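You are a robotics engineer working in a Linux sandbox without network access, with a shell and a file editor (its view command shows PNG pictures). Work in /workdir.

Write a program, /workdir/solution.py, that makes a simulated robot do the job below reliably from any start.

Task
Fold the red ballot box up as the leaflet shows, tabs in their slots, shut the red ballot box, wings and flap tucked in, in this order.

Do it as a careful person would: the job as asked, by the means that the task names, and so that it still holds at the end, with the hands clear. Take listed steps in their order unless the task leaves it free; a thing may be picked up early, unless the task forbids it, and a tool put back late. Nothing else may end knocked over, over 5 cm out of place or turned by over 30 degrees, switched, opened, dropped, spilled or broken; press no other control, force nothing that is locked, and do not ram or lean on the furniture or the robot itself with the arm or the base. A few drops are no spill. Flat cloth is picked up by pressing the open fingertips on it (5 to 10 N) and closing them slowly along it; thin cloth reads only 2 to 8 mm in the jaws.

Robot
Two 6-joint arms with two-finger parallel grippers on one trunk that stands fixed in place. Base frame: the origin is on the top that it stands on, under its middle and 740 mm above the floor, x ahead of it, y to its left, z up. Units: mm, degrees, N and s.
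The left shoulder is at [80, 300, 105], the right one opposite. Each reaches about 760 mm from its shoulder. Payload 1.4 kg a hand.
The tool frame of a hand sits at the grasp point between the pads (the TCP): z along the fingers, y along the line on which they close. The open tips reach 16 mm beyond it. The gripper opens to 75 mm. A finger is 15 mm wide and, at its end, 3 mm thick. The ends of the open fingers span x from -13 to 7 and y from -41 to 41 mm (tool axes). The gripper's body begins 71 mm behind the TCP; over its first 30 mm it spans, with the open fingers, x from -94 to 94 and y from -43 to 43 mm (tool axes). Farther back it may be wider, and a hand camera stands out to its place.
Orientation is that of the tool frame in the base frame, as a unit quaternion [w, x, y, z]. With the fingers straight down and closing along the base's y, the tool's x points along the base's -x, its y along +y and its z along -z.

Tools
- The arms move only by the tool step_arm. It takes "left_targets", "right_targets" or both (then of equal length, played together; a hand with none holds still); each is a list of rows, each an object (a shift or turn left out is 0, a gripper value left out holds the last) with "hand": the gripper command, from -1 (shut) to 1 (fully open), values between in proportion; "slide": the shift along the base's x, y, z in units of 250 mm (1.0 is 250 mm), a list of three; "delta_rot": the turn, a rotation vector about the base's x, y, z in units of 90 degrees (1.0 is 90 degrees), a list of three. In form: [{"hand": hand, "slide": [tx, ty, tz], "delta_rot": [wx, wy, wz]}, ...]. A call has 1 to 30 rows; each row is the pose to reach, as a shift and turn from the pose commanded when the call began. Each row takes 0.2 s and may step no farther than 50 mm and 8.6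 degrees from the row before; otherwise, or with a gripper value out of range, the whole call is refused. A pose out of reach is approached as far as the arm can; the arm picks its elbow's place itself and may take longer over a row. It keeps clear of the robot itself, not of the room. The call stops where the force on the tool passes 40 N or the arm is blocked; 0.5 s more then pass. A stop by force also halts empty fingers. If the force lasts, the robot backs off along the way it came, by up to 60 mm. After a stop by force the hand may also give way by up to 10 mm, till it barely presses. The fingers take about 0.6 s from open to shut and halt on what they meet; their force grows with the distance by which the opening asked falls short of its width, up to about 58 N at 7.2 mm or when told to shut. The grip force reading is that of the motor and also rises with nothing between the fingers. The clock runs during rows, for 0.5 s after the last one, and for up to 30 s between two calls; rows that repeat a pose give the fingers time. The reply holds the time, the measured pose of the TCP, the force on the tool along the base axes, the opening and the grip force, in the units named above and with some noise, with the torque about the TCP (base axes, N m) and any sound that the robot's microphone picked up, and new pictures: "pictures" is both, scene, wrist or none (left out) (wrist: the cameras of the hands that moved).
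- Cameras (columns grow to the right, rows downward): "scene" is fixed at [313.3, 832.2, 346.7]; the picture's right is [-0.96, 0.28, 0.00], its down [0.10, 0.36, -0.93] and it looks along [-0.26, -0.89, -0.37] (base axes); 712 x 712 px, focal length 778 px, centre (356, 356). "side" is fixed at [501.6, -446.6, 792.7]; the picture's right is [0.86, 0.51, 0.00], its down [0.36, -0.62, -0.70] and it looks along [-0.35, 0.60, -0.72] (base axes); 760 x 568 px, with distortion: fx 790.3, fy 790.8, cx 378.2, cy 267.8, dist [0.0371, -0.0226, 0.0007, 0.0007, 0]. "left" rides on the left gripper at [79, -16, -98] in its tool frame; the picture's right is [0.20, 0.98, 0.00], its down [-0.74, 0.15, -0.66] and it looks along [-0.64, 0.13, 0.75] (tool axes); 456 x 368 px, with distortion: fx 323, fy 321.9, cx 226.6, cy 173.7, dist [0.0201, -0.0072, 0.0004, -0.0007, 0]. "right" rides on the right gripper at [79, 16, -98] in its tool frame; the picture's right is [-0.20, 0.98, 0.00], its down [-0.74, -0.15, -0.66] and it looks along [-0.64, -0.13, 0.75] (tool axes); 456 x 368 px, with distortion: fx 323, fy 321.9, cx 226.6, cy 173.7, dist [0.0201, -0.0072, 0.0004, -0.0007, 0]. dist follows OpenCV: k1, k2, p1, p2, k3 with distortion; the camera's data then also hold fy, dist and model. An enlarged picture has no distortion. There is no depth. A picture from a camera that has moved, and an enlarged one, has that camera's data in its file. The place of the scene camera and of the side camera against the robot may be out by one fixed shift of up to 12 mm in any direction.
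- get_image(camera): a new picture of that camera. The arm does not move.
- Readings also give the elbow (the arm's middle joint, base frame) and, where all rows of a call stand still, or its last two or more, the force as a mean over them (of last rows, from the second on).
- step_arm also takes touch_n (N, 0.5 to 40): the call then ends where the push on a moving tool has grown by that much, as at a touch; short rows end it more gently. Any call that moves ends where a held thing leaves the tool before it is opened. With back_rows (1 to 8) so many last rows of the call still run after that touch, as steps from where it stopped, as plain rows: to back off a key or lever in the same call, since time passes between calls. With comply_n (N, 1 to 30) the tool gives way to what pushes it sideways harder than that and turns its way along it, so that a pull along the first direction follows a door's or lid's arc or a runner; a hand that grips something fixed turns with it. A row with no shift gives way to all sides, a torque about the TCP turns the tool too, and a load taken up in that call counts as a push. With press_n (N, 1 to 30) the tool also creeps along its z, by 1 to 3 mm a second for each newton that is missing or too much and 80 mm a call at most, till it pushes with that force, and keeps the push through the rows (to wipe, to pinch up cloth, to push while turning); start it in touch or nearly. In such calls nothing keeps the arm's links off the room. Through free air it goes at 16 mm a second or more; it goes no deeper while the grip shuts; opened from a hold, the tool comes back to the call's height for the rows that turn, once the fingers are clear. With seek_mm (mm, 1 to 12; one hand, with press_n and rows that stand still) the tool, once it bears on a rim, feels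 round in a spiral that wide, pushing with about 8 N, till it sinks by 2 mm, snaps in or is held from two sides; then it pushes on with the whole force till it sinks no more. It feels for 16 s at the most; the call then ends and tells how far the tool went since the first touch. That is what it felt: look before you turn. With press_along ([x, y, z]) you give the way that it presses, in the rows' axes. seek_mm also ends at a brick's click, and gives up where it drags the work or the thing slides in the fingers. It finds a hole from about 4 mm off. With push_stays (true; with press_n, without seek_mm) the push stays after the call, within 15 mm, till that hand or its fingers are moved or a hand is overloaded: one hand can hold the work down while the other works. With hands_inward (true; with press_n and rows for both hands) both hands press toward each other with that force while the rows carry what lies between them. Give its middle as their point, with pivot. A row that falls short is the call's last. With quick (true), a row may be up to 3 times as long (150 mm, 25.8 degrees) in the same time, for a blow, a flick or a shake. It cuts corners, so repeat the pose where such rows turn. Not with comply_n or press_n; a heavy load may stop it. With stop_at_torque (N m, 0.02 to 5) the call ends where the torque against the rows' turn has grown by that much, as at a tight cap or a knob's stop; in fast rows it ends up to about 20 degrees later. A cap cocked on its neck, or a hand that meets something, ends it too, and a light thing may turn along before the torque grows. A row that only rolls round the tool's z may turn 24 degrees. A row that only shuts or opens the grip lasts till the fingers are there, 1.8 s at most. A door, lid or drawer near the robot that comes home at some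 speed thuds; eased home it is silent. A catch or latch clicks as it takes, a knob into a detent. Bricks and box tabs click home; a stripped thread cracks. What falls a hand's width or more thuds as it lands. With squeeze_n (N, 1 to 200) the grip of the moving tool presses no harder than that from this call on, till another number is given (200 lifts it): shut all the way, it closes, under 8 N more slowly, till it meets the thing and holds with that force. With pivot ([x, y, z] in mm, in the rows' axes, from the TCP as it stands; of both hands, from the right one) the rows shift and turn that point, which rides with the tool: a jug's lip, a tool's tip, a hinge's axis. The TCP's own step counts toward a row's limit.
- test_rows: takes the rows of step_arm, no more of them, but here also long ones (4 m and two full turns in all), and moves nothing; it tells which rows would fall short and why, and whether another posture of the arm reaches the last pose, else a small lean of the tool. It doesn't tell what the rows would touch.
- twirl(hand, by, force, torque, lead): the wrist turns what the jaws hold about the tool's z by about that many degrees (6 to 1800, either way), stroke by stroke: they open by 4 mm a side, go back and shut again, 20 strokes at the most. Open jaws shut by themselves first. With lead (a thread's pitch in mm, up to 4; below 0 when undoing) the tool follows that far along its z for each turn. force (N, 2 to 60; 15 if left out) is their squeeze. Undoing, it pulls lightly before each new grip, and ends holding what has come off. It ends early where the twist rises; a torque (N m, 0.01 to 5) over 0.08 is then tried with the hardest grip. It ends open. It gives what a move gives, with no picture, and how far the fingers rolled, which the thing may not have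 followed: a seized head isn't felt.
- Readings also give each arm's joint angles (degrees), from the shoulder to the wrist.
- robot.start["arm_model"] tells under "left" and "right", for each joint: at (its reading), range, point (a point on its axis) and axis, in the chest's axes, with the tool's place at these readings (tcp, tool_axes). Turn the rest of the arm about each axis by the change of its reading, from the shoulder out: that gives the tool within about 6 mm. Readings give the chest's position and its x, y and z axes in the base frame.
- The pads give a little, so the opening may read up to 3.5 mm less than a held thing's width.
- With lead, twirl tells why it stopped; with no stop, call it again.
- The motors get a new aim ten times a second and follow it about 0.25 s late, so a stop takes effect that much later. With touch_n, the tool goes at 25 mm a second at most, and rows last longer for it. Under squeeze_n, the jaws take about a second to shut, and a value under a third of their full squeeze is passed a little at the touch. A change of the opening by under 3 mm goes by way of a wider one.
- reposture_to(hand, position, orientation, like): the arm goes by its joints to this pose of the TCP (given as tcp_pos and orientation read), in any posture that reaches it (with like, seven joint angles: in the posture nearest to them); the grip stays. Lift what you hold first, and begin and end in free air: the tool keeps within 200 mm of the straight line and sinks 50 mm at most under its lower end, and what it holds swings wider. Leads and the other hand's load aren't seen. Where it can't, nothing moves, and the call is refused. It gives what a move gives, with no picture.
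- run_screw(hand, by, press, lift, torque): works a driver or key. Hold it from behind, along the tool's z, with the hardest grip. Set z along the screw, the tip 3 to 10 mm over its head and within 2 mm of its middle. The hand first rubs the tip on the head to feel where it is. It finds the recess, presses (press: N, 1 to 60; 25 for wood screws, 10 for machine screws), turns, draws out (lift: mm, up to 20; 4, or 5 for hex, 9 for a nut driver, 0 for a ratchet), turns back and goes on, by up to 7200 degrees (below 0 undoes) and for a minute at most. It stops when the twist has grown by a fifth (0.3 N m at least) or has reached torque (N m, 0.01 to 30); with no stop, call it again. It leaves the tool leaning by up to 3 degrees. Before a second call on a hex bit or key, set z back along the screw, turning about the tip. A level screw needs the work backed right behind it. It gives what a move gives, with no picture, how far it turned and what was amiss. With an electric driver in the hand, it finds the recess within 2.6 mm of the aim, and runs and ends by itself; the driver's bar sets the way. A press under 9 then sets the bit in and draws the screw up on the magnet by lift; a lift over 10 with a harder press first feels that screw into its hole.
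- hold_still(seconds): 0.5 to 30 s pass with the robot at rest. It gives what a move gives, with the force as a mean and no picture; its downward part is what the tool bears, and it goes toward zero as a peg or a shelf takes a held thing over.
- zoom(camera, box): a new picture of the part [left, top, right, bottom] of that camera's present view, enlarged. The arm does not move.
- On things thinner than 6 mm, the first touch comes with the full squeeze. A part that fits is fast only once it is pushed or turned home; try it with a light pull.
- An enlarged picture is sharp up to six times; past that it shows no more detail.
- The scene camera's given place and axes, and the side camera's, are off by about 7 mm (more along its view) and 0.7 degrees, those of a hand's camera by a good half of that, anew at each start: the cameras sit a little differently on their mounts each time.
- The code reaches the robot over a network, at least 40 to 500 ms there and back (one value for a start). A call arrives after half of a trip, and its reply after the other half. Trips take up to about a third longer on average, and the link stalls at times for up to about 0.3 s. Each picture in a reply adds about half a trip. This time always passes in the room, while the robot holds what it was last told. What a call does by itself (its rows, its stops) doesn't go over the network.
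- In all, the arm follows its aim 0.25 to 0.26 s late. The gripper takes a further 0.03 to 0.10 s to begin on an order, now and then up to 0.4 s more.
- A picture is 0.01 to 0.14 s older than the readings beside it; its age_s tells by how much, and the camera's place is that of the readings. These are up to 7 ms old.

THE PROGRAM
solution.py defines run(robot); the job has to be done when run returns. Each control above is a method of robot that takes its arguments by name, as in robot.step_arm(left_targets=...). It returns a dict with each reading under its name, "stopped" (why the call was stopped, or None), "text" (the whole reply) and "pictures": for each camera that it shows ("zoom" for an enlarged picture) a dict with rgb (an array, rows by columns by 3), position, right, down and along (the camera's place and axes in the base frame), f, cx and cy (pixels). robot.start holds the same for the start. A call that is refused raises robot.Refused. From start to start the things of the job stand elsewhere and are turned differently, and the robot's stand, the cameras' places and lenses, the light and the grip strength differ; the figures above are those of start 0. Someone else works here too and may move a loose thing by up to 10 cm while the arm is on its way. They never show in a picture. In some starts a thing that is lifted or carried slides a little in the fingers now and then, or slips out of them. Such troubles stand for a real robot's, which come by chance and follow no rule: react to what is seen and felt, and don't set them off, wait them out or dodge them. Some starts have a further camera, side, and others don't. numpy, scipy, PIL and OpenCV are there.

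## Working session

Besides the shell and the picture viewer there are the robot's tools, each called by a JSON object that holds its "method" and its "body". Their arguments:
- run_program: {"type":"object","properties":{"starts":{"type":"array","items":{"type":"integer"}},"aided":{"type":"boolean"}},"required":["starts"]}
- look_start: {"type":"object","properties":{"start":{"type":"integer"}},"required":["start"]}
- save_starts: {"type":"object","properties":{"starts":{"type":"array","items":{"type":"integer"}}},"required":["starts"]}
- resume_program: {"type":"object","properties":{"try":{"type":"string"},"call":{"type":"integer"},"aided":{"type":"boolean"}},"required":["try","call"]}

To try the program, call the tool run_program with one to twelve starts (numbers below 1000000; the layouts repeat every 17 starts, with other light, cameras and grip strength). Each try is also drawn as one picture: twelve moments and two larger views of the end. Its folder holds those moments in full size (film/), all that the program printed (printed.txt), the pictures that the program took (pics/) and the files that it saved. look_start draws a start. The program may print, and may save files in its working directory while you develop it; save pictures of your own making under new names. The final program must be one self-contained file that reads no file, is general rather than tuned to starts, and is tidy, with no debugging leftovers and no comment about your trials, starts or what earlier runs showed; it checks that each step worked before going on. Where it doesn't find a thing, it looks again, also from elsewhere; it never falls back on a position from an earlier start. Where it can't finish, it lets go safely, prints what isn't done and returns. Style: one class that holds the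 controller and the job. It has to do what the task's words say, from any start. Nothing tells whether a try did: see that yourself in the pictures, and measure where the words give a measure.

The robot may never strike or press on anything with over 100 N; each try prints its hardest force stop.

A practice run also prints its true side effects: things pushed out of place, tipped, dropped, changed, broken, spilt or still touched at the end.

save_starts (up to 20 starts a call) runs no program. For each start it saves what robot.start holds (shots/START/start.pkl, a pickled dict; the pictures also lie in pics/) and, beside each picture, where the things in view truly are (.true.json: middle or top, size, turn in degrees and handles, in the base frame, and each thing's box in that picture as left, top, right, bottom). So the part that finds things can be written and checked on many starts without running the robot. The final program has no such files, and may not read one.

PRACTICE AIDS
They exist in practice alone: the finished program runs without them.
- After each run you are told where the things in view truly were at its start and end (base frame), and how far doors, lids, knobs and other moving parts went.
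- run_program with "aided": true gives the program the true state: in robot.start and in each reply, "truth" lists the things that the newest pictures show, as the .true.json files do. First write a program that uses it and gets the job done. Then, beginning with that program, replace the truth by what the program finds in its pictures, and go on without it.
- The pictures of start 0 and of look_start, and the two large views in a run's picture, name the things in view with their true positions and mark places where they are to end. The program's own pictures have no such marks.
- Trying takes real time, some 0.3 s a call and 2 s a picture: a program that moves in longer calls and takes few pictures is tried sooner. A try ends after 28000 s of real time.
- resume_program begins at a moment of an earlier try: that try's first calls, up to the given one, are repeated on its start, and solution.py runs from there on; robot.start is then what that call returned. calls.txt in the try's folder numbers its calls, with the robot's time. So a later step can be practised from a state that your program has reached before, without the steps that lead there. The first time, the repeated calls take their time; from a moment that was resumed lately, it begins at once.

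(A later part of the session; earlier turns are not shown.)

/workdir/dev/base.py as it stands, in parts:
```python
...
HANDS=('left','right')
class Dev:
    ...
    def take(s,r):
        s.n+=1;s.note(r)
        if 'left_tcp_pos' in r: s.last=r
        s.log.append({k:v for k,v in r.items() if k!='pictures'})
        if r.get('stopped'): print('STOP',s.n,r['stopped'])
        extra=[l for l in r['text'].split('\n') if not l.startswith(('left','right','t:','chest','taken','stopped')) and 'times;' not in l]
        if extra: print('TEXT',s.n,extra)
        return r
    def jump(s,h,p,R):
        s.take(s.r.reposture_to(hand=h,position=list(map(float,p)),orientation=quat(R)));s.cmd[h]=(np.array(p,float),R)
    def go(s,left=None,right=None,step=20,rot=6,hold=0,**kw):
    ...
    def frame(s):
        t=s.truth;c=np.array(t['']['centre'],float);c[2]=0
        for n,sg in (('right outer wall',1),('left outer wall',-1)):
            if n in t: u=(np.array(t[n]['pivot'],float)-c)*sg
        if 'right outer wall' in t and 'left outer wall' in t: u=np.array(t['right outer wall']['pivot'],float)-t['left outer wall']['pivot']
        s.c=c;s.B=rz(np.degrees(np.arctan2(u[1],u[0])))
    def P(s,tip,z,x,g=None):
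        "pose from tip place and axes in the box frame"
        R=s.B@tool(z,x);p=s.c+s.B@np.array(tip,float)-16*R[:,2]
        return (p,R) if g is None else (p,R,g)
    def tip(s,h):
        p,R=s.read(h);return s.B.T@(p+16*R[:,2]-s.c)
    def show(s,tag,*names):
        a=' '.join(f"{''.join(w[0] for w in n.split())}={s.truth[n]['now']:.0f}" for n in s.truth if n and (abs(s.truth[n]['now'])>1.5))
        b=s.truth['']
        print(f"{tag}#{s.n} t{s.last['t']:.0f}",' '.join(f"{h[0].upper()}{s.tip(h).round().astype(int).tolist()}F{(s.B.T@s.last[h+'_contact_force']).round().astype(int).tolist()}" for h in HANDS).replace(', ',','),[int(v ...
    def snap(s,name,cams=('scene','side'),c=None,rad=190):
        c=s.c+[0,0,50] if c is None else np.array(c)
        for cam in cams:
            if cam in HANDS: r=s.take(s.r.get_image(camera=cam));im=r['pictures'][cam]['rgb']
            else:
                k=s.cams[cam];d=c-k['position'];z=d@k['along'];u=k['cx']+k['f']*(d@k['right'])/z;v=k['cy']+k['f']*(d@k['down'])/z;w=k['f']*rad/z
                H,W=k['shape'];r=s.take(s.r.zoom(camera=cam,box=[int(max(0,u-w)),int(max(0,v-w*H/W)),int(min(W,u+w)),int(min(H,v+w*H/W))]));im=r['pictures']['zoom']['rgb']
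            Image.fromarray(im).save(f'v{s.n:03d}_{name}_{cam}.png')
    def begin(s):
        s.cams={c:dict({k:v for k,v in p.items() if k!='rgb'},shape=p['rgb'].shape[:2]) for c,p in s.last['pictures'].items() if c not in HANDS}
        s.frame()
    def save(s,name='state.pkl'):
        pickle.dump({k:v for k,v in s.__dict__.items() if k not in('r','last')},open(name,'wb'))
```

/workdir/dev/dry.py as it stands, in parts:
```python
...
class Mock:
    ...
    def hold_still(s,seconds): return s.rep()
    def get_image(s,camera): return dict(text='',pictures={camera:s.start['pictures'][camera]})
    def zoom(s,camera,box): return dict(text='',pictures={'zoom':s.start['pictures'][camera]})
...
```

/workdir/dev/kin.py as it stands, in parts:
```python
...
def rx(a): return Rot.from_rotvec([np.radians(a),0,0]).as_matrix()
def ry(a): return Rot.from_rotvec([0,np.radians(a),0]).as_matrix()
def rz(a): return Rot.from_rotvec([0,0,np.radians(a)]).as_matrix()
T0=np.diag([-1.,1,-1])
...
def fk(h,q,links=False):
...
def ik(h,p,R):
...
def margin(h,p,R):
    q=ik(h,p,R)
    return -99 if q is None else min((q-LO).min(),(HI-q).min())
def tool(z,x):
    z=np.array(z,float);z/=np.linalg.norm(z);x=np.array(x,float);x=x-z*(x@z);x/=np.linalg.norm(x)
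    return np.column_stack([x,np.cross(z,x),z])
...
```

{"method": "run_program", "body": {"starts": [3], "aided": true}}

```text
start 3: the program ran to its end; ended at 40 s after 25 calls; force stops 0; side effects: ballot box is still touched; picture: runs/007_start3/film.png
truly, at the start (base frame, mm): red ballot box middle [138.0, 46.0, 2.0], turned 86.0 degrees; red ballot box right front ear middle [233.0, 159.0, 2.0], turned to -0.0 degrees (shut 90.0, open 0.0); red ballot box right inner wall middle [152.0, 244.0, 2.0], turned to 0.0 degrees (shut 90.0, open 0.0); red ballot box right wall top middle [150.0, 210.0, 2.0], turned to 0.0 degrees (shut 90.0, open 0.0); red ballot box right outer wall middle [147.0, 175.0, 2.0], turned to -0.0 degrees (shut 90.0, open 0.0); red ballot box left front ear middle [216.0, -80.0, 2.0], turned to -0.0 degrees (shut 90.0, open 0.0); red ballot box front wall middle [226.0, 40.0, 2.0], turned to 0.0 degrees (shut 90.0, open 0.0); red ballot box left inner wall middle [124.0, -153.0, 2.0], turned to 0.0 degrees (shut 90.0, open 0.0); red ballot box left wall top middle [127.0, -119.0, 2.0], turned to 0.0 degrees (shut 90.0, open 0.0); red ballot box left outer wall middle [129.0, -84.0, 2.0], turned to -0.0 degrees (shut 90.0, open 0.0); red ballot box right back ear middle [60.0, 171.0, 2.0], turned to -0.0 degrees (shut 90.0, open 0.0); red ballot box left back ear middle [43.0, -68.0, 2.0], turned to 0.0 degrees (shut 90.0, open 0.0); red ballot box back wall middle [50.0, 52.0, 2.0], turned to -0.0 degrees (shut 90.0, open 0.0)
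truly, at the end (base frame, mm): red ballot box middle [137.0, 44.0, 2.0], turned 85.0 degrees; red ballot box right outer wall middle [148.0, 174.0, 2.0], turned to 0.0 degrees (shut 90.0, open 0.0); red ballot box right back ear middle [61.0, 171.0, 2.0], turned to 0.0 degrees (shut 90.0, open 0.0); red ballot box front wall middle [225.0, 37.0, 2.0], turned to 0.0 degrees (shut 90.0, open 0.0); red ballot box back wall middle [49.0, 52.0, 2.0], turned to 0.0 degrees (shut 90.0, open 0.0); red ballot box right wall top middle [151.0, 209.0, 2.0], turned to -0.0 degrees (shut 90.0, open 0.0); red ballot box left front ear middle [214.0, -82.0, 2.0], turned to 0.0 degrees (shut 90.0, open 0.0); red ballot box right front ear middle [233.0, 157.0, 2.0], turned to 0.0 degrees (shut 90.0, open 0.0); red ballot box right inner wall middle [154.0, 243.0, 2.0], turned to -0.0 degrees (shut 90.0, open 0.0); red ballot box right lid wing middle [-28.0, 169.0, 2.0], turned to 0.0 degrees (shut 90.0, open 0.0); red ballot box lid middle [-37.0, 59.0, 2.0], turned to -0.0 degrees (shut 90.0, open 0.0); red ballot box left outer wall middle [126.0, -85.0, 2.0], turned to 0.1 degrees (shut 90.0, open 0.0); red ballot box left wall top middle [124.0, -120.0, 2.0], turned to -0.0 degrees (shut 90.0, open 0.0); red ballot box left back ear middle [41.0, -68.0, 2.0], turned to 0.0 degrees (shut 90.0, open 0.0); red ballot box left inner wall middle [121.0, -154.0, 2.0], turned to -0.0 degrees (shut 90.0, open 0.0); red ballot box left lid wing middle [-46.0, -51.0, 2.0], turned to -0.0 degrees (shut 90.0, open 0.0)
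truly, parts that move: red ballot box right front ear turns from 90 (shut) to 0 (open) degrees: -0 at the start, -0 to -0 on the way, 0 at the end; red ballot box right inner wall turns from 90 (shut) to 0 (open) degrees: 0 at the start, 0 to 0 on the way, -0 at the end; red ballot box right wall top turns from 90 (shut) to 0 (open) degrees: 0 at the start, 0 to 0 on the way, -0 at the end; red ballot box right outer wall turns from 90 (shut) to 0 (open) degrees: -0 at the start, -0 to -0 on the way, 0 at the end; red ballot box left front ear turns from 90 (shut) to 0 (open) degrees: -0 at the start, -0 to -0 on the way, 0 at the end; red ballot box front wall turns from 90 (shut) to 0 (open) degrees: 0 at the start, 0 to 0.1 on the way, 0 at the end; red ballot box left inner wall turns from 90 (shut) to 0 (open) degrees: 0 at the start, 0 to 0 on the way, -0 at the end; red ballot box left wall top turns from 90 (shut) to 0 (open) degrees: 0 at the start, 0 to 0 on the way, -0 at the end
pin#2 t5 L[49,25,10]F[4,2,19] R[-322,-284,111]F[0,0,0] [138, 46, 2] 86.0 0 
down#6 t8 L[50,25,10]F[3,1,19] R[-44,-136,7]F[-1,1,5] [138, 46, 2] 86.0 0 
in#9 t11 L[49,25,10]F[4,1,18] R[-42,-128,7]F[-2,-7,7] [138, 46, 2] 86.0 0 
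a10#11 t14 L[49,25,10]F[4,3,19] R[-41,-124,7]F[0,-5,3] [138, 45, 2] 86.0 0 
a20#13 t15 L[49,25,10]F[4,2,19] R[-41,-123,7]F[1,-5,0] [137, 45, 2] 85.0 0 
a35#15 t17 L[49,25,10]F[4,1,19] R[-46,-102,21]F[1,-1,0] [137, 45, 2] 85.0 0 
a50#17 t20 L[49,25,10]F[4,2,19] R[-46,-95,31]F[1,-1,0] [137, 45, 2] 85.0 0 
a70#19 t22 L[49,25,10]F[3,2,18] R[-47,-79,42]F[1,-1,-1] [137, 45, 2] 85.0 0 
a90#21 t24 L[49,25,10]F[4,1,18] R[-47,-62,46]F[0,-2,0] [137, 45, 2] 85.0 0 
off#23 t28 L[49,25,10]F[4,3,18] R[-44,-128,53]F[0,0,0] [137, 45, 2] 85.0 0 
wait#25 t40 L[49,25,10]F[3,3,19] R[-44,-129,53]F[0,2,-1] [137, 44, 2] 85.0 0
```

```bash
cd /workdir; ./v 4 380
```

```text
/workdir/runs/007_start3 12
```

View /workdir/pics/m.png

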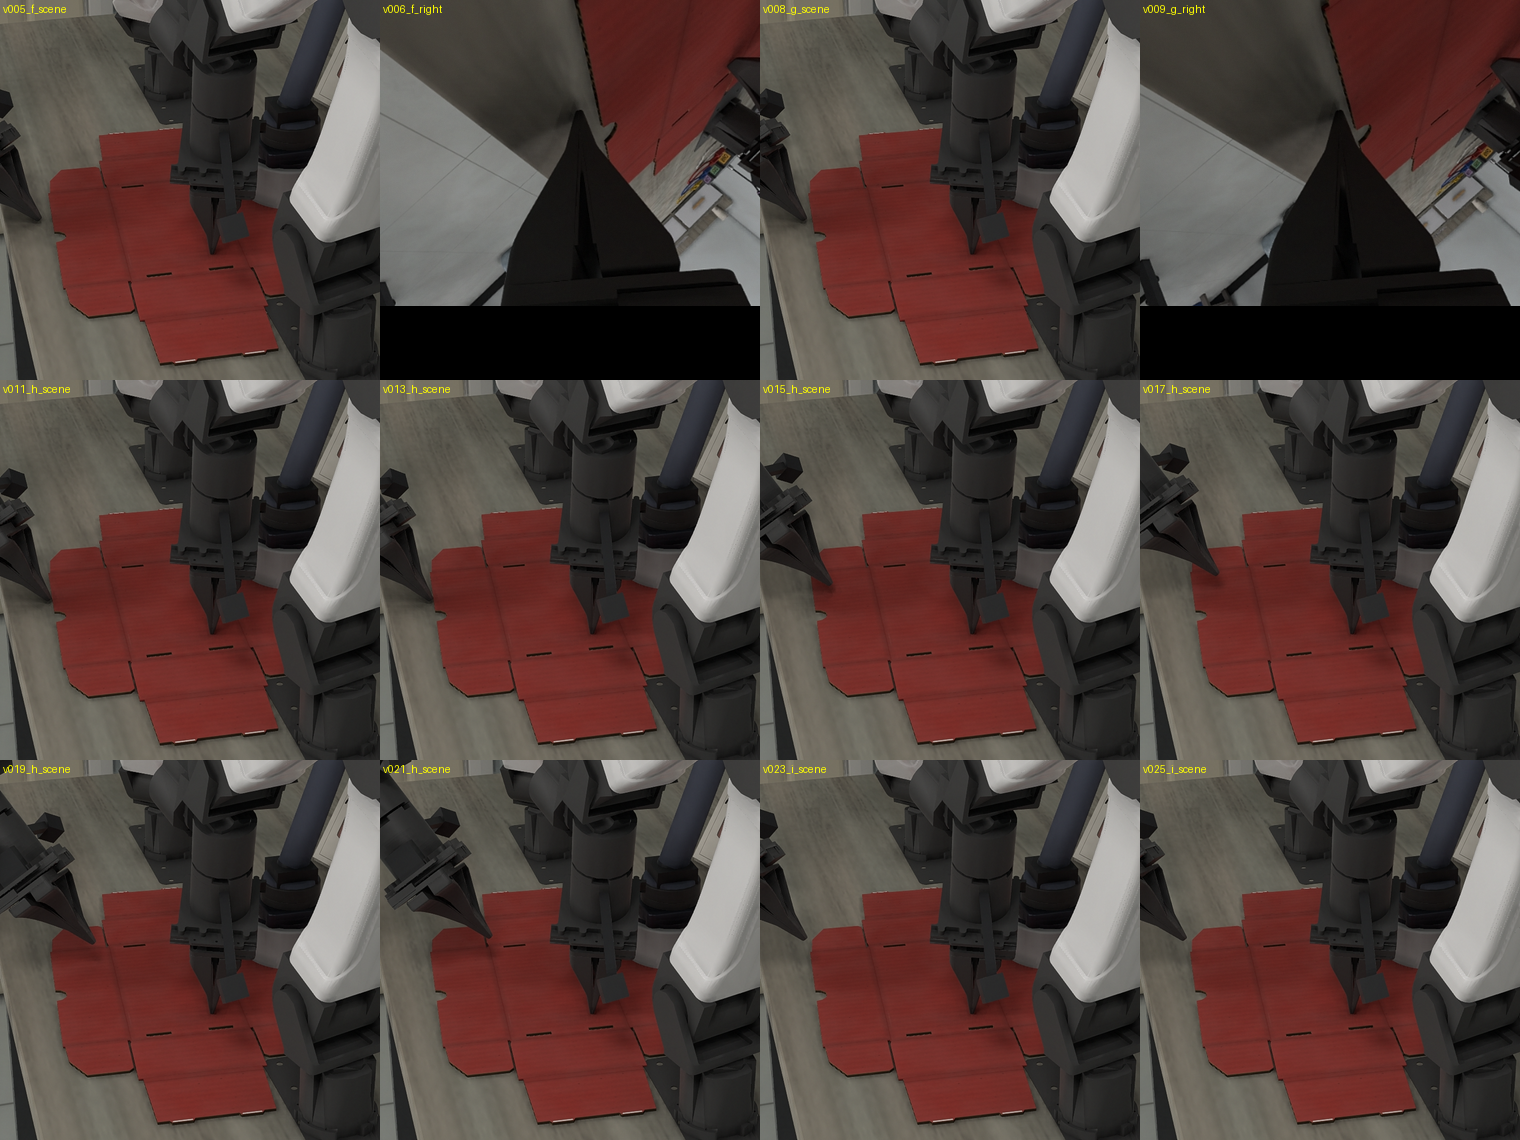

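```bash
cd /workdir; cat > dev/exp.py <<'E'
def run(robot):
    s=Dev(robot);s.begin()
    z=[-0.35,0,-1];x=[1,-0.3,0]
    s.jump('left',*s.P([40,25,100],z,x));s.go(left=s.P([40,25,-6],z,x,0),step=10);s.show('pin')
    s.go(left=s.P([40,-25,-6],z,x,0),step=5);s.frame();s.show('drag')
    t=s.tip('left');s.go(left=s.P([t[0],t[1],-8],z,x,0),step=5);s.frame();s.show('drag')
    z=[0.7,0.7,-1];x=[-1,0,0]
    s.jump('right',*s.P([-45,-140,60],z,x));s.go(right=[s.P([-45,-140,-18],z,x,0),s.P([-45,-110,-18],z,x)],step=10);s.snap('f',['scene','right']);s.show('down')
    for a in (10,30,50):
        c,sn=np.cos(np.radians(a)),np.sin(np.radians(a))
        s.go(right=s.P([-45,-56.5-45*c-3*sn,45*sn-3*c],z,x),step=5);s.show(f'a{a}')
    s.snap('h',['scene'])
    s.go(right=s.P([-45,-105,5],z,x),step=5);s.show('back')
    s.take(robot.hold_still(seconds=5));s.show('wait')
    for a in (30,50,70,90):
        c,sn=np.cos(np.radians(a)),np.sin(np.radians(a))
        s.go(right=s.P([-45,-56.5-45*c-3*sn,45*sn-3*c],z,x),step=5);s.show(f'a{a}')
    s.snap('h',['scene'])
    s.go(right=s.P([-45,-110,15],z,x),step=5);s.snap('i',['scene']);s.show('off')
    s.take(robot.hold_still(seconds=10));s.show('wait')
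    for a in (70,90,110,130):
        c,sn=np.cos(np.radians(a)),np.sin(np.radians(a))
        s.go(right=s.P([-45,-56.5-45*c-3*sn,45*sn-3*c],z,x),step=5);s.show(f'a{a}')
    s.snap('h',['scene'])
    s.go(right=[s.P([-45,-60,50],z,x),s.P([-45,-110,25],z,x)],step=5);s.snap('i',['scene']);s.show('off')
    s.take(robot.hold_still(seconds=10));s.show('wait')
    s.take(robot.hold_still(seconds=30));s.show('wait')
    s.save()
E
cat dev/kin.py dev/base.py dev/exp.py > solution.py; python3 dev/dry.py 11 | grep -i "limit\|error"
```

```text
(no output)
```

{"method": "run_program", "body": {"starts": [11], "aided": true}}

```text
start 11: the program ran to its end; ended at 109 s after 31 calls; force stops 0; side effects: ballot box is still touched; picture: runs/008_start11/film.png
truly, at the start (base frame, mm): red ballot box middle [186.0, 17.0, 2.0], turned 80.0 degrees; red ballot box right inner wall middle [223.0, 212.0, 2.0], turned to 0.0 degrees (shut 90.0, open 0.0); red ballot box right front ear middle [293.0, 119.0, 2.0], turned to -0.0 degrees (shut 90.0, open 0.0); red ballot box right wall top middle [216.0, 179.0, 2.0], turned to 0.0 degrees (shut 90.0, open 0.0); red ballot box left front ear middle [250.0, -117.0, 2.0], turned to -0.0 degrees (shut 90.0, open 0.0); red ballot box right outer wall middle [210.0, 144.0, 2.0], turned to -0.0 degrees (shut 90.0, open 0.0); red ballot box left inner wall middle [150.0, -179.0, 2.0], turned to 0.0 degrees (shut 90.0, open 0.0); red ballot box left wall top middle [157.0, -146.0, 2.0], turned to 0.0 degrees (shut 90.0, open 0.0); red ballot box left outer wall middle [163.0, -111.0, 2.0], turned to -0.0 degrees (shut 90.0, open 0.0); red ballot box right back ear middle [123.0, 150.0, 2.0], turned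 to -0.0 degrees (shut 90.0, open 0.0); red ballot box front wall middle [273.0, 1.0, 2.0], turned to 0.0 degrees (shut 90.0, open 0.0); red ballot box left back ear middle [80.0, -86.0, 2.0], turned to 0.0 degrees (shut 90.0, open 0.0); red ballot box right lid wing middle [34.0, 157.0, 2.0], turned to 0.0 degrees (shut 90.0, open 0.0); red ballot box back wall middle [100.0, 32.0, 2.0], turned to -0.0 degrees (shut 90.0, open 0.0)
truly, at the end (base frame, mm): red ballot box middle [195.0, 11.0, 2.0], turned 71.0 degrees; red ballot box front wall middle [276.0, -17.0, 11.0], turned to 17.7 degrees (shut 90.0, open 0.0); red ballot box back wall middle [111.0, 40.0, 2.0], turned to 0.0 degrees (shut 90.0, open 0.0); red ballot box left front ear middle [235.0, -130.0, 11.0], turned to -0.0 degrees (shut 90.0, open 0.0); red ballot box right outer wall middle [238.0, 134.0, 2.0], turned to 0.1 degrees (shut 90.0, open 0.0); red ballot box right back ear middle [152.0, 153.0, 2.0], turned to 0.1 degrees (shut 90.0, open 0.0); red ballot box right front ear middle [315.0, 96.0, 11.0], turned to -0.0 degrees (shut 90.0, open 0.0); red ballot box right wall top middle [249.0, 167.0, 2.0], turned to -0.0 degrees (shut 90.0, open 0.0); red ballot box left outer wall middle [152.0, -112.0, 2.0], turned to 0.0 degrees (shut 90.0, open 0.0); red ballot box left back ear middle [73.0, -73.0, 2.0], turned to 0.2 degrees (shut 90.0, open 0.0); red ballot box lid middle [29.0, 69.0, 2.0], turned to -0.0 degrees (shut 90.0, open 0.0); red ballot box right inner wall middle [260.0, 199.0, 2.0], turned to -0.0 degrees (shut 90.0, open 0.0); red ballot box right lid wing middle [66.0, 173.0, 2.0], turned to 0.0 degrees (shut 90.0, open 0.0); red ballot box left wall top middle [140.0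, -144.0, 2.0], turned to 0.0 degrees (shut 90.0, open 0.0); red ballot box left lid wing middle [-7.0, -35.0, 2.0], turned to 0.0 degrees (shut 90.0, open 0.0); red ballot box left inner wall middle [129.0, -177.0, 2.0], turned to -0.0 degrees (shut 90.0, open 0.0)
truly, parts that move: red ballot box right inner wall turns from 90 (shut) to 0 (open) degrees: 0 at the start, 0 to 0 on the way, -0 at the end; red ballot box right front ear turns from 90 (shut) to 0 (open) degrees: -0 at the start, -0 to -0 on the way, -0 at the end; red ballot box right wall top turns from 90 (shut) to 0 (open) degrees: 0 at the start, 0 to 0 on the way, -0 at the end; red ballot box left front ear turns from 90 (shut) to 0 (open) degrees: -0 at the start, -0 to -0 on the way, -0 at the end; red ballot box right outer wall turns from 90 (shut) to 0 (open) degrees: -0 at the start, -0 to 0.7 on the way, 0.1 at the end; red ballot box left inner wall turns from 90 (shut) to 0 (open) degrees: 0 at the start, 0 to 0 on the way, -0 at the end; red ballot box left wall top turns from 90 (shut) to 0 (open) degrees: 0 at the start, 0 to 0 on the way, 0 at the end; red ballot box left outer wall turns from 90 (shut) to 0 (open) degrees: -0 at the start, -0 to 0.1 on the way, 0 at the end
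pin#2 t5 L[40,25,1]F[0,2,6] R[-270,-263,105]F[0,-1,-1] [186, 17, 2] 80.0 0 
drag#3 t8 L[41,16,1]F[0,4,5] R[-256,-241,105]F[0,0,0] [213, 4, 2] 78.0 0 
drag#4 t9 L[40,18,1]F[1,0,6] R[-255,-240,105]F[1,-1,1] [215, 4, 2] 78.0 0 
down#8 t14 L[40,18,1]F[1,1,7] R[-47,-113,-21]F[1,-1,-1] [215, 3, 2] 78.0 0 
a10#9 t17 L[40,18,1]F[2,2,8] R[-46,-111,-4]F[0,-2,-2] [215, 3, 2] 78.0 0 fw=8
a30#10 t19 L[39,17,2]F[3,2,10] R[-47,-110,5]F[-1,-2,-4] [214, 3, 3] 78.0 2 fw=12 bw=2
a50#11 t21 L[39,18,3]F[3,3,13] R[-47,-107,17]F[-1,-5,-4] [214, 3, 6] 78.0 5 fw=15 bw=5
back#13 t24 L[39,18,2]F[2,1,5] R[-49,-110,0]F[-1,0,-1] [213, 3, 3] 77.0 2 fw=8 bw=2
wait#14 t30 L[39,18,2]F[1,2,6] R[-49,-110,0]F[-1,0,-1] [213, 3, 3] 77.0 2 fw=8 bw=2
a30#15 t31 L[39,18,2]F[3,3,9] R[-49,-108,6]F[0,-3,-3] [213, 2, 3] 77.0 2 fw=12 bw=2
a50#16 t33 L[39,18,3]F[4,3,12] R[-49,-106,18]F[0,-4,-4] [213, 2, 5] 77.0 4 fw=17 bw=4
a70#17 t35 L[38,19,3]F[3,3,12] R[-50,-101,27]F[-3,-5,-1] [212, 2, 5] 77.0 4 fw=26 bw=4
a90#18 t36 L[39,23,3]F[2,2,9] R[-54,-86,32]F[-3,-6,-1] [206, 3, 4] 74.0 3 fw=36 bw=3
off#21 t41 L[40,21,1]F[2,2,6] R[-46,-111,15]F[0,1,0] [208, 4, 2] 75.0 0 fw=17
wait#22 t53 L[40,21,1]F[2,1,8] R[-46,-111,15]F[1,2,0] [208, 4, 2] 75.0 0 fw=17
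a70#23 t55 L[40,21,1]F[2,2,9] R[-47,-97,31]F[-2,-6,-1] [208, 4, 2] 75.0 0 fw=32
a90#24 t57 L[39,22,1]F[2,3,9] R[-48,-92,35]F[-3,-8,1] [207, 4, 2] 75.0 0 fw=36
a110#25 t59 L[40,23,1]F[3,4,10] R[-48,-89,35]F[-4,-9,2] [205, 5, 2] 74.0 0 fw=37
a130#26 t60 L[42,26,1]F[3,5,11] R[-49,-80,28]F[-5,-11,2] [196, 11, 2] 71.0 0 fw=29
off#29 t66 L[42,27,1]F[3,3,9] R[-47,-109,25]F[-1,2,0] [194, 12, 2] 71.0 0 fw=18
wait#30 t78 L[42,26,1]F[2,2,9] R[-46,-110,26]F[0,2,-1] [194, 11, 2] 71.0 0 fw=18
wait#31 t109 L[42,26,1]F[3,2,8] R[-46,-110,26]F[0,1,0] [195, 11, 2] 71.0 0 fw=18
```

```bash
cd /workdir; ./v 4 380
```

```text
/workdir/runs/008_start11 7
```

View /workdir/pics/m.png

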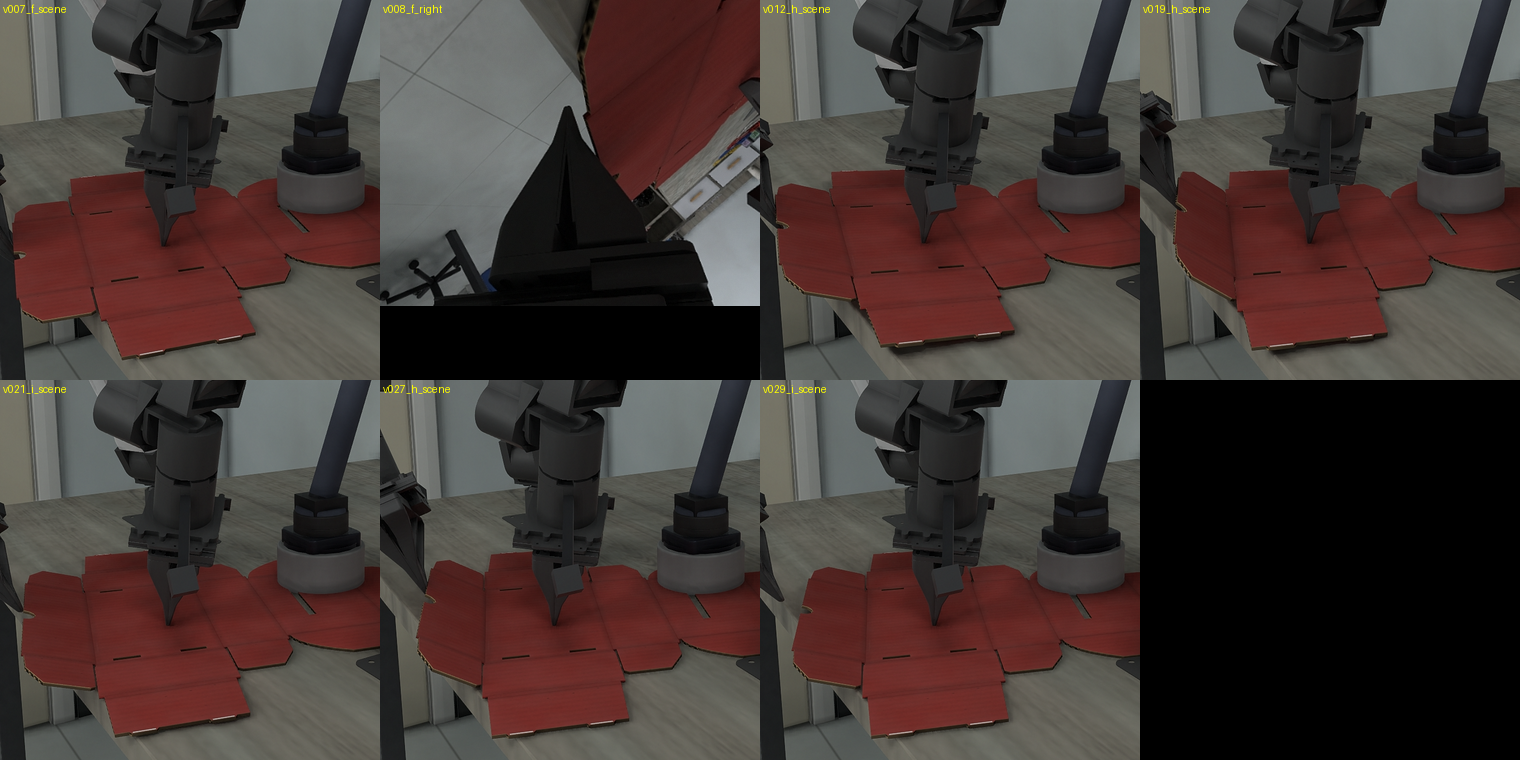

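```bash
cd /workdir
cat > dev/rect.py <<'E'
import numpy as np,json,cv2,sys
from PIL import Image
def load(f):
    c=json.load(open(f+'.json'));c={k:np.array(v) if isinstance(v,list) else v for k,v in c.items()};c['rgb']=np.array(Image.open(f+'.png').convert('RGB'));return c
def proj(c,P):
    d=P-c['position'];z=d@c['along'];return np.stack([c['cx']+c['f']*(d@c['right'])/z,c['cy']+c['f']*(d@c['down'])/z],-1)
c=load('runs/002_start13/pics/001_zoom')
# homography from hinge corners seen in the picture
src=np.float32([[-98.1,56.5],[98.1,56.5],[98.1,-56.5],[-98.1,-56.5],[-87,228.7],[87,228.7],[-161.2,56.5],[161.2,56.5],[161.2,-56.5],[-161.2,-56.5]])
dst=np.float32([[230.5,378],[497,378],[499.5,532],[223.5,532],[252,160.5],[479,160],[145,376.5],[581.5,376.5],[586,533],[137.5,533]])
H,_=cv2.findHomography(src,dst);print(np.round(cv2.perspectiveTransform(src[None],H)[0]-dst,1))
S=4
A=np.array([[1/S,0,-10],[0,-1/S,295],[0,0,1]])
im=cv2.warpPerspective(c['rgb'],H@A,(255*S,425*S),flags=cv2.WARP_INVERSE_MAP|cv2.INTER_CUBIC).copy()
for x in range(0,245,10):
    cv2.line(im,((x+10)*S,0),((x+10)*S,12),(0,0,255),1);cv2.putText(im,str(x),((x+10)*S-10,24),0,.35,(0,0,255))
    for y in range(-130,295,10): cv2.circle(im,((x+10)*S,(295-y)*S),1,(0,255,255),-1)
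for y in range(-130,295,10): cv2.putText(im,str(y),(0,(295-y)*S+4),0,.35,(255,255,0))
Image.fromarray(im).save('pics/m.png')
E
python3 dev/rect.py
```

```text
[[-0.1 -0.2]
 [-0.8 -0.2]
 [-0.7  0.2]
 [ 1.1  0.2]
 [ 1.  -0.6]
 [-0.7 -0.3]
 [-0.   1.4]
 [ 0.3  1.2]
 [ 1.  -0.8]
 [-1.  -0.8]]
```

View /workdir/pics/m.png

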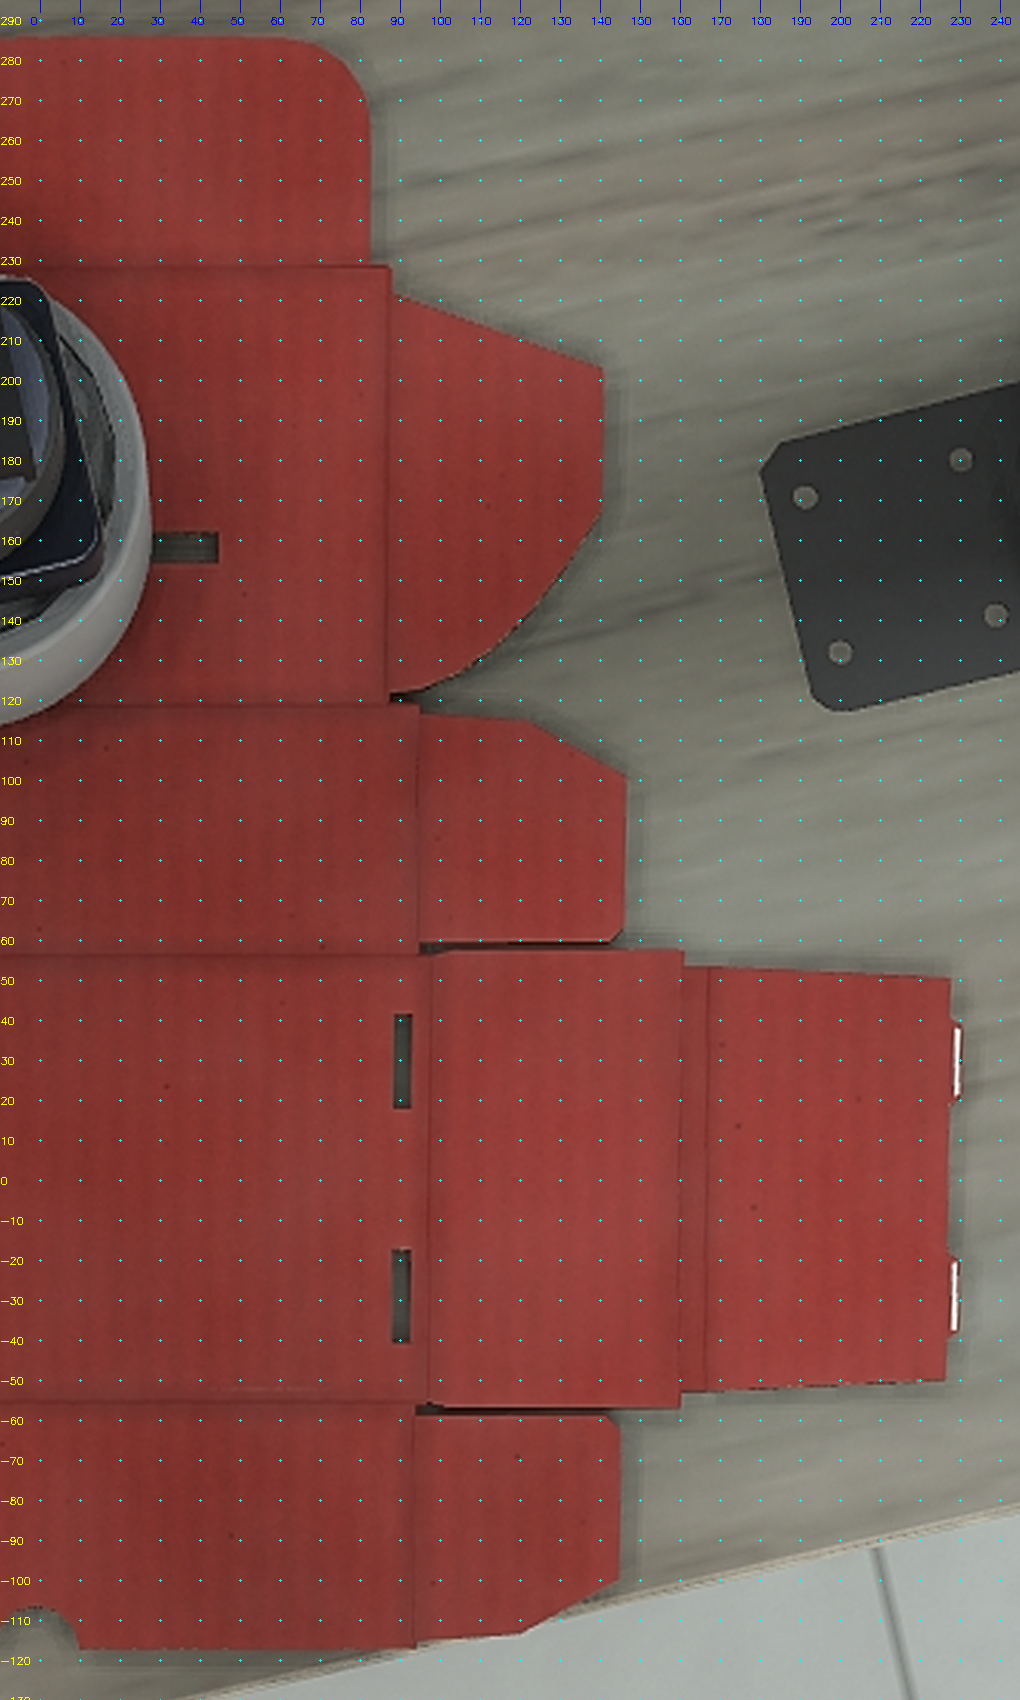

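```bash
cd /workdir; cat > dev/vis.py <<'E'
import cv2
from scipy.spatial import ConvexHull
def rotv(v):
    a=np.sqrt(v[0]*v[0]+v[1]*v[1]+v[2]*v[2])
    if a<1e-9: return np.eye(3)
    x,y,z=v[0]/a,v[1]/a,v[2]/a;a=np.radians(a);K=np.array([[0,-z,y],[z,0,-x],[-y,x,0]])
    return np.eye(3)+np.sin(a)*K+(1-np.cos(a))*K@K
def sym(h): return h+[(-x,y) for x,y in h[::-1]]
EAR=[(95,59.7),(143,59.7),(146.5,63),(146.5,101.5),(122,115),(95,117)]
PANELS={'floor':(None,(0,0),(1,0),sym([(98.1,-56.5),(98.1,56.5)])),
 'front':('floor',(0,-56.5),(-1,0),sym([(95,-119.3),(95,-56.5)])),
 'back':('floor',(0,56.5),(1,0),sym([(95,56.5),(95,119.6)])),
 'lid':('back',(0,119.6),(1,0),sym([(87.5,119.6),(87.5,228.7)])),
 'flap':('lid',(0,228.7),(1,0),sym([(82.7,228.7),(82.7,266),(81.2,273.7),(76.8,280.1),(70.4,284.5),(62.7,286)]))}
for sg,t in ((1,'+'),(-1,'-')):
    for n,par,x,poly in (('fear','front',95,[(x,-y) for x,y in EAR]),('bear','back',95,EAR),
        ('outer','floor',98.1,[(98.1,-57.8),(161.2,-57.8),(161.2,57.8),(98.1,57.8)]),
        ('top','outer'+t,161.2,[(161.2,-53.7),(168,-53.7),(168,53.7),(161.2,53.7)]),
        ('inner','top'+t,168,[(168,-53.7),(228.3,-51),(228.3,51),(168,53.7)]),
        ('wing','lid',87,[(87,122),(96,123),(106,127.5),(116,136),(126,148),(134,159),(141,170),(141,203),(87,222)])):
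        PANELS[n+t]=(par,(sg*x,0),(0,-sg),[(sg*a,b) for a,b in poly])
NAMES=list(PANELS);IDX={n:i for i,n in enumerate(NAMES)}
HOLES={'floor':[[(a*88.8,b*18),(a*93.6,b*18),(a*93.6,b*41.5),(a*88.8,b*41.5)] for a in(1,-1) for b in(1,-1)],
 'lid':[sym([(45,154.5),(45,162.5)])],
 'front':[[(10*np.cos(a),-119.3+10*np.sin(a)) for a in np.linspace(0,np.pi,7)]]}
def ccw(p):
    p=np.array(p,float);q=np.roll(p,-1,0)
    return p if (p[:,0]*q[:,1]-p[:,1]*q[:,0]).sum()>0 else p[::-1]
def halfplanes(p):
    p=ccw(p);e=np.roll(p,-1,0)-p;n=np.column_stack([e[:,1],-e[:,0]])/np.linalg.norm(e,axis=1)[:,None]
    return n,(n*p).sum(1)
PLANES=[halfplanes(PANELS[n][3]) for n in NAMES]
HPLANES=[[halfplanes(h) for h in HOLES.get(n,[])] for n in NAMES]
def inside(i,xy,m=0):
    n,d=PLANES[i];ok=(xy@n.T-d<m).all(1)
    for n,d in HPLANES[i]: ok&=~(xy@n.T-d<-m).all(1)
    return ok
def rim(step):
    out=[]
    for i,n in enumerate(NAMES):
        for k,poly in enumerate([ccw(PANELS[n][3])]+[ccw(h)[::-1] for h in HOLES.get(n,[])]):
            for a,b in zip(poly,np.roll(poly,-1,0)):
                L=np.linalg.norm(b-a);t=(b-a)/L;m=max(1,int(round(L/step)))
                for j in range(m):
                    p=a+(b-a)*(j+.5)/m;o=np.array([t[1],-t[0]])
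                    if n.startswith('inner') and abs(p[0])>228 and 17<abs(p[1])<43: continue
                    if inside(i,(p-.5*o)[None])[0]: out.append([i,*p,*t])
    return np.array(out)
RIM=rim(4)
def frames(pose,ang):
    "pose: x,y,z,yaw,rollX,rollY ; ang: array by panel"
    R=np.empty((len(NAMES),3,3));p=np.empty((len(NAMES),3))
    R[0]=rotv((0,0,pose[3]))@rotv((pose[4],pose[5],0));p[0]=(pose[0],pose[1],pose[2]+1.5)
    for i,n in enumerate(NAMES[1:],1):
        par,c,a,_=PANELS[n];j=IDX[par];M=rotv((a[0]*ang[i],a[1]*ang[i],0));c=np.array([c[0],c[1],0])
        R[i]=R[j]@M;p[i]=p[j]+R[j]@(c-M@c)
    return R,p
def hits(F,o,d,m=0):
    "ray o+t*d against all panels: t by panel (inf where missed)"
    R,p=F;T=np.full((len(NAMES),len(d)),np.inf)
    for i in range(len(NAMES)):
        ol=(o-p[i])@R[i];dl=d@R[i]
        t=(np.sign(ol[2])*1.5-ol[2])/np.where(abs(dl[:,2])<1e-9,1e-9,dl[:,2])
        ok=(t>0)&inside(i,ol[:2]+t[:,None]*dl[:,:2],m);T[i,ok]=t[ok]
    return T
def blockpts(x,y,z): return np.array([[a,b,c] for a in x for b in y for c in z],float)
def tube(a,b,r):
    a=np.array(a,float);b=np.array(b,float);z=(b-a)/np.linalg.norm(b-a);M=tool(z,[.3,.5,.81])
    ring=np.array([np.cos(t)*M[:,0]+np.sin(t)*M[:,1] for t in np.arange(8)*np.pi/4])*r*1.04
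    return np.vstack([a+ring,b+ring])
def hand_parts(h,g):
    out=[];s=1 if h=='left' else -1
    for sg in(1,-1):
        lv=[(16,-6,2),(-4,-23,5.5),(-34,-50,17),(-52,-88,26),(-71,-92,26)]
        for a,b in zip(lv,lv[1:]):
            out.append(np.vstack([blockpts((x,7),(sg*g/2,sg*(g/2+t)),(z,)) for z,x,t in(a,b)]))
    out+=[blockpts((-94,12),(-48,48),(-71,-101)),tube((-44,0,-101),(-44,0,-200),30),tube((-20,0,-125),(80,-16*s,-108),6),blockpts((70,100),(-16*s-13,-16*s+13),(-93,-122))]
    return out
def arm_parts(h,q,g):
    p,R,L=fk(h,q,True);s=1 if h=='left' else -1
    out=[P@R.T+p for P in hand_parts(h,g)]
    ax=np.cross(L[1]-L[0],L[2]-L[1]);ax/=np.linalg.norm(ax);dn=(L[3]-L[2])/73.9;fw=np.cross(dn,ax)
    up=np.cross((L[2]-L[1])/252,ax);e=L[1]+.97*58*up+14*(L[2]-L[1])/252*1
    out+=[tube((60,300*s,0),(60,300*s,110),42),tube(L[0]-45*ax,L[0]+45*ax,38),tube(L[0],L[1],40),tube(L[1]-48*ax,L[1]+48*ax,45),tube(L[1],e+(L[2]-e)*.15,48),tube(e,L[2],36),tube(L[2]-42*ax,L[2]+42*ax,36),tube(L[2],L[3],38),tube(L[3]-30*fw,L[3]+100*fw,38)]
    return out
MAST=[tube((0,0,0),(0,0,55),47),tube((0,0,55),(0,0,100),36),tube((0,0,80),(-170,0,650),22)]
class View:
    def __init__(s,pic,name,joints=None):
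        s.name=name;s.joints=joints;im=pic['rgb'].astype(np.float32);s.rgb=pic['rgb']
        im=cv2.GaussianBlur(im,(0,0),.7);s.diff=im[...,0]-(im[...,1]+im[...,2])/2;s.red=s.diff/(im.sum(2)+12)
        s.pos=np.array(pic['position'],float);M=np.array([pic['right'],pic['down'],pic['along']],float).T
        u,_,v=np.linalg.svd(M);s.R=u@v
        s.f=np.array([pic['f'],pic.get('fy',pic['f'])]);s.c=np.array([pic['cx'],pic['cy']]);s.dist=pic.get('dist')
        s.size=np.array(s.red.shape[::-1]);s.hulls=[]
    def px(s,P,cam):
        q=(P-cam[0])@cam[1];z=np.maximum(q[...,2],1e-3);x=np.clip(q[...,0]/z,-1.6,1.6);y=np.clip(q[...,1]/z,-1.6,1.6)
        if s.dist is not None:
            k1,k2,p1,p2=s.dist[:4];r=x*x+y*y;k=1+k1*r+k2*r*r
            x,y=x*k+2*p1*x*y+p2*(r+2*x*x),y*k+p1*(r+2*y*y)+2*p2*x*y
        return np.stack([x,y],-1)*s.f+s.c-PIXOFF
    def at(s,m,uv): return cv2.remap(m,uv[...,0].astype(np.float32),uv[...,1].astype(np.float32),cv2.INTER_LINEAR,borderMode=cv2.BORDER_REPLICATE)
    def within(s,uv,m=3): return ((uv>m)&(uv<s.size-1-m)).all(-1)
    def set_parts(s,parts): s.hulls=[(ConvexHull(P).equations,m) for P,m in parts]
    def hidden(s,o,P):
        out=np.zeros(len(P),bool);d=P-o
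        for E,m in s.hulls:
            a=E[:,:3]@o+E[:,3]-m
            if (a<0).all(): continue
            b=d@E[:,:3].T;t=-a/np.where(abs(b)<1e-9,1e-9,b)
            out|=np.maximum(np.where(b<0,t,0).max(1),0)<np.where(b>0,t,1).min(1).clip(None,1)
        return out
    def outline(s,F,cam,S=None):
        "silhouette samples: rim rows, face-offset flat points, pixels, outward normals"
        S=RIM if S is None else S
        R,p=F;i=S[:,0].astype(int);o=cam[0]
        side=np.sign(((o-p)*R[:,:,2]).sum(1))[i];L=np.column_stack([S[:,1:3],1.5*side])
        P=np.einsum('nij,nj->ni',R[i],L)+p[i];T=np.einsum('nij,nj->ni',R[i][:,:,:2],S[:,3:5]);O=np.einsum('nij,nj->ni',R[i][:,:,:2],np.column_stack([S[:,4],-S[:,3]]))
        uv=s.px(P,cam);d=P-o;dist=np.linalg.norm(d,axis=1)
        k=s.within(uv)&(d@cam[1][:,2]>20)&(abs((d*R[i][:,:,2]).sum(1))/dist>.06)
        i,L,P,T,O,uv,d,dist=(a[k] for a in(i,L,P,T,O,uv,d,dist))
        N=np.cross(d,T);N/=np.linalg.norm(N,axis=1)[:,None]+1e-9;N*=np.sign((N*O).sum(1))[:,None]
        n=s.px(P+N,cam)-uv;n/=np.linalg.norm(n,axis=1)[:,None]+1e-9
        w=np.maximum(2.5,2.5*dist/s.f[0])[:,None]
        k=np.isinf(hits(F,o,d+N*w).min(0))&(hits(F,o,d-N*.3).min(0)>1-6/dist)
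        k[k]=~s.hidden(o,P[k])
        return i[k],L[k],uv[k],n[k]
    def edges(s,F,cam,reach):
        i,L,uv,n=s.outline(F,cam)
        if not len(i): return i,L,uv,n,0
        t=np.arange(-reach-3,reach+3.01,.5);Q=uv[:,None]+n[:,None]*t[None,:,None]
        D=s.at(s.diff,Q);red=s.at(s.red,Q);ok=s.within(Q,0)
        g=D[:,4:-8]-D[:,8:-4];tt=t[6:-6]
        good=(red[:,:-12]>.2)&(red[:,12:]<.2)&ok[:,:-12]&ok[:,12:]
        sc=np.where(good,g*np.exp(-.5*(tt/reach)**2),0);j=sc.argmax(1).clip(1,len(tt)-2);r=np.arange(len(i))
        a,b,c=g[r,j-1],g[r,j],g[r,j+1];off=np.clip((a-c)/np.minimum(a-2*b+c,-1e-6)*.25,-.5,.5)
        k=sc[r,j]>4
        return i[k],L[k],(uv+n*(tt[j]+off)[:,None])[k],n[k],len(i)
    def resid(s,F,cam,E):
        i,L,uv,n=E[:4]
        return ((s.px(np.einsum('nij,nj->ni',F[0][i],L)+F[1][i],cam)-uv)*n).sum(1)
    def draw(s,F,cam,scale=1):
        im=cv2.resize(s.rgb,None,fx=scale,fy=scale,interpolation=cv2.INTER_CUBIC)
        for u in s.outline(F,cam)[2]: cv2.circle(im,tuple(np.round((u+.5)*scale-.5).astype(int).tolist()),1,(0,255,255),-1)
        return im
PIXOFF=.5
def solve(views,model,x,x0,sig,reaches,sd=1.5):
    "model(x)->list of (F,cam) by view"
    x=np.array(x,float);free=np.flatnonzero(sig>0)
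    for reach in reaches:
        M=model(x);E=[v.edges(F,c,reach) for v,(F,c) in zip(views,M)]
        res=lambda y:np.concatenate([v.resid(F,c,e) for v,(F,c),e in zip(views,model(y),E)])
        r=res(x);J=np.column_stack([(res(x+np.eye(len(x))[k]*.02)-r)/.02 for k in free]);dx=np.zeros(len(free))
        for _ in range(6):
            e=r+J@dx;w=1/(1+(e/max(.7,reach/4))**2)**2/sd**2
            H=J.T@(J*w[:,None])+np.diag(sig[free]**-2.)
            dx=-np.linalg.solve(H,J.T@(w*r)+(x-x0)[free]/sig[free]**2)
        x[free]+=dx
    e=r+J@dx
    return x,dict(sd=np.sqrt(np.diag(np.linalg.inv(H))),inl=int((abs(e)<1.5).sum()),n=sum(k[4] for k in E),rms=float(np.sqrt(np.mean(e[abs(e)<1.5]**2))) if (abs(e)<1.5).any() else 9,E=E,e=e)
def shift_search(v,F,cam,span=48):
    "picture shift that lays the outline best on the red's rim"
    i,L,uv,n=v.outline(F,cam);m=cv2.GaussianBlur((v.red>.2).astype(np.float32),(0,0),3)
    g=np.arange(-span,span+1,3);S=np.stack(np.meshgrid(g,g),-1).reshape(-1,1,2)
    sc=(v.at(m,uv-n*5+S)-v.at(m,uv+n*5+S)).mean(1)
    return S[sc.argmax(),0],sc.max()
E
cat > dev/exp.py <<'E'
def run(robot):
    s=Dev(robot);s.begin();rng=np.random.default_rng(1);data=[]
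    for h in HANDS:
        sg=1 if h=='left' else -1;k=0
        while k<22:
            tip=s.c+s.B@[rng.uniform(-60,170)*sg,rng.uniform(-100,50),0]+[0,0,rng.uniform(45,130)]
            a=np.degrees(np.arctan2(tip[1]-300*sg,tip[0]-60))
            R=rz(a)@ry(rng.uniform(-40,15))@rx(rng.uniform(-40,40))@rz(rng.uniform(-100,100))@T0
            p=tip-16*R[:,2]
            if margin(h,p,R)<5: continue
            P=np.vstack(arm_parts(h,ik(h,p,R),0)[:12])
            if P[:,2].min()<30 or np.hypot(P[:,0],P[:,1]).min()<80 or P[:,0].max()>400: continue
            cam=p+R@[79,0,-98];al=R@[-.7,0,.7]
            if al[2]>-.55: continue
            look=s.B.T@(cam-al*cam[2]/al[2]-s.c)
            if abs(look[0])>130 or not -90<look[1]<90: continue
            try: s.jump(h,p,R)
            except Exception as e: print(e);continue
            if k==0: s.go(**{h:(p,R,0)},hold=3)
            if k%2: s.go(**{h:(p+rng.uniform(-10,10,3),R)})
            r=s.take(robot.get_image(camera=h));k+=1
            data.append(dict(h=h,pic=r['pictures'][h],last={a:b for a,b in s.last.items() if a!='pictures'},cmd=s.cmd[h]))
        s.jump(h,[330,300*sg,120],T0)
    fixed=[]
    for cam in s.cams:
        k=s.cams[cam];d=s.c-k['position'];z=d@k['along'];u=k['cx']+k['f']*(d@k['right'])/z;v=k['cy']+k['f']*(d@k['down'])/z;w=k['f']*290/z;H,W=k['shape']
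        fixed.append((cam,s.take(robot.zoom(camera=cam,box=[int(max(0,u-w)),int(max(0,v-w*H/W)),int(min(W,u+w)),int(min(H,v+w*H/W))]))['pictures']['zoom']))
    pickle.dump(dict(data=data,fixed=fixed,truth=s.truth,last={a:b for a,b in s.last.items() if a!='pictures'}),open('data.pkl','wb'))
E
cat dev/kin.py dev/vis.py dev/base.py dev/exp.py > solution.py; python3 dev/dry.py 3 | grep -i "limit\|error"
```

```text
(no output)
```

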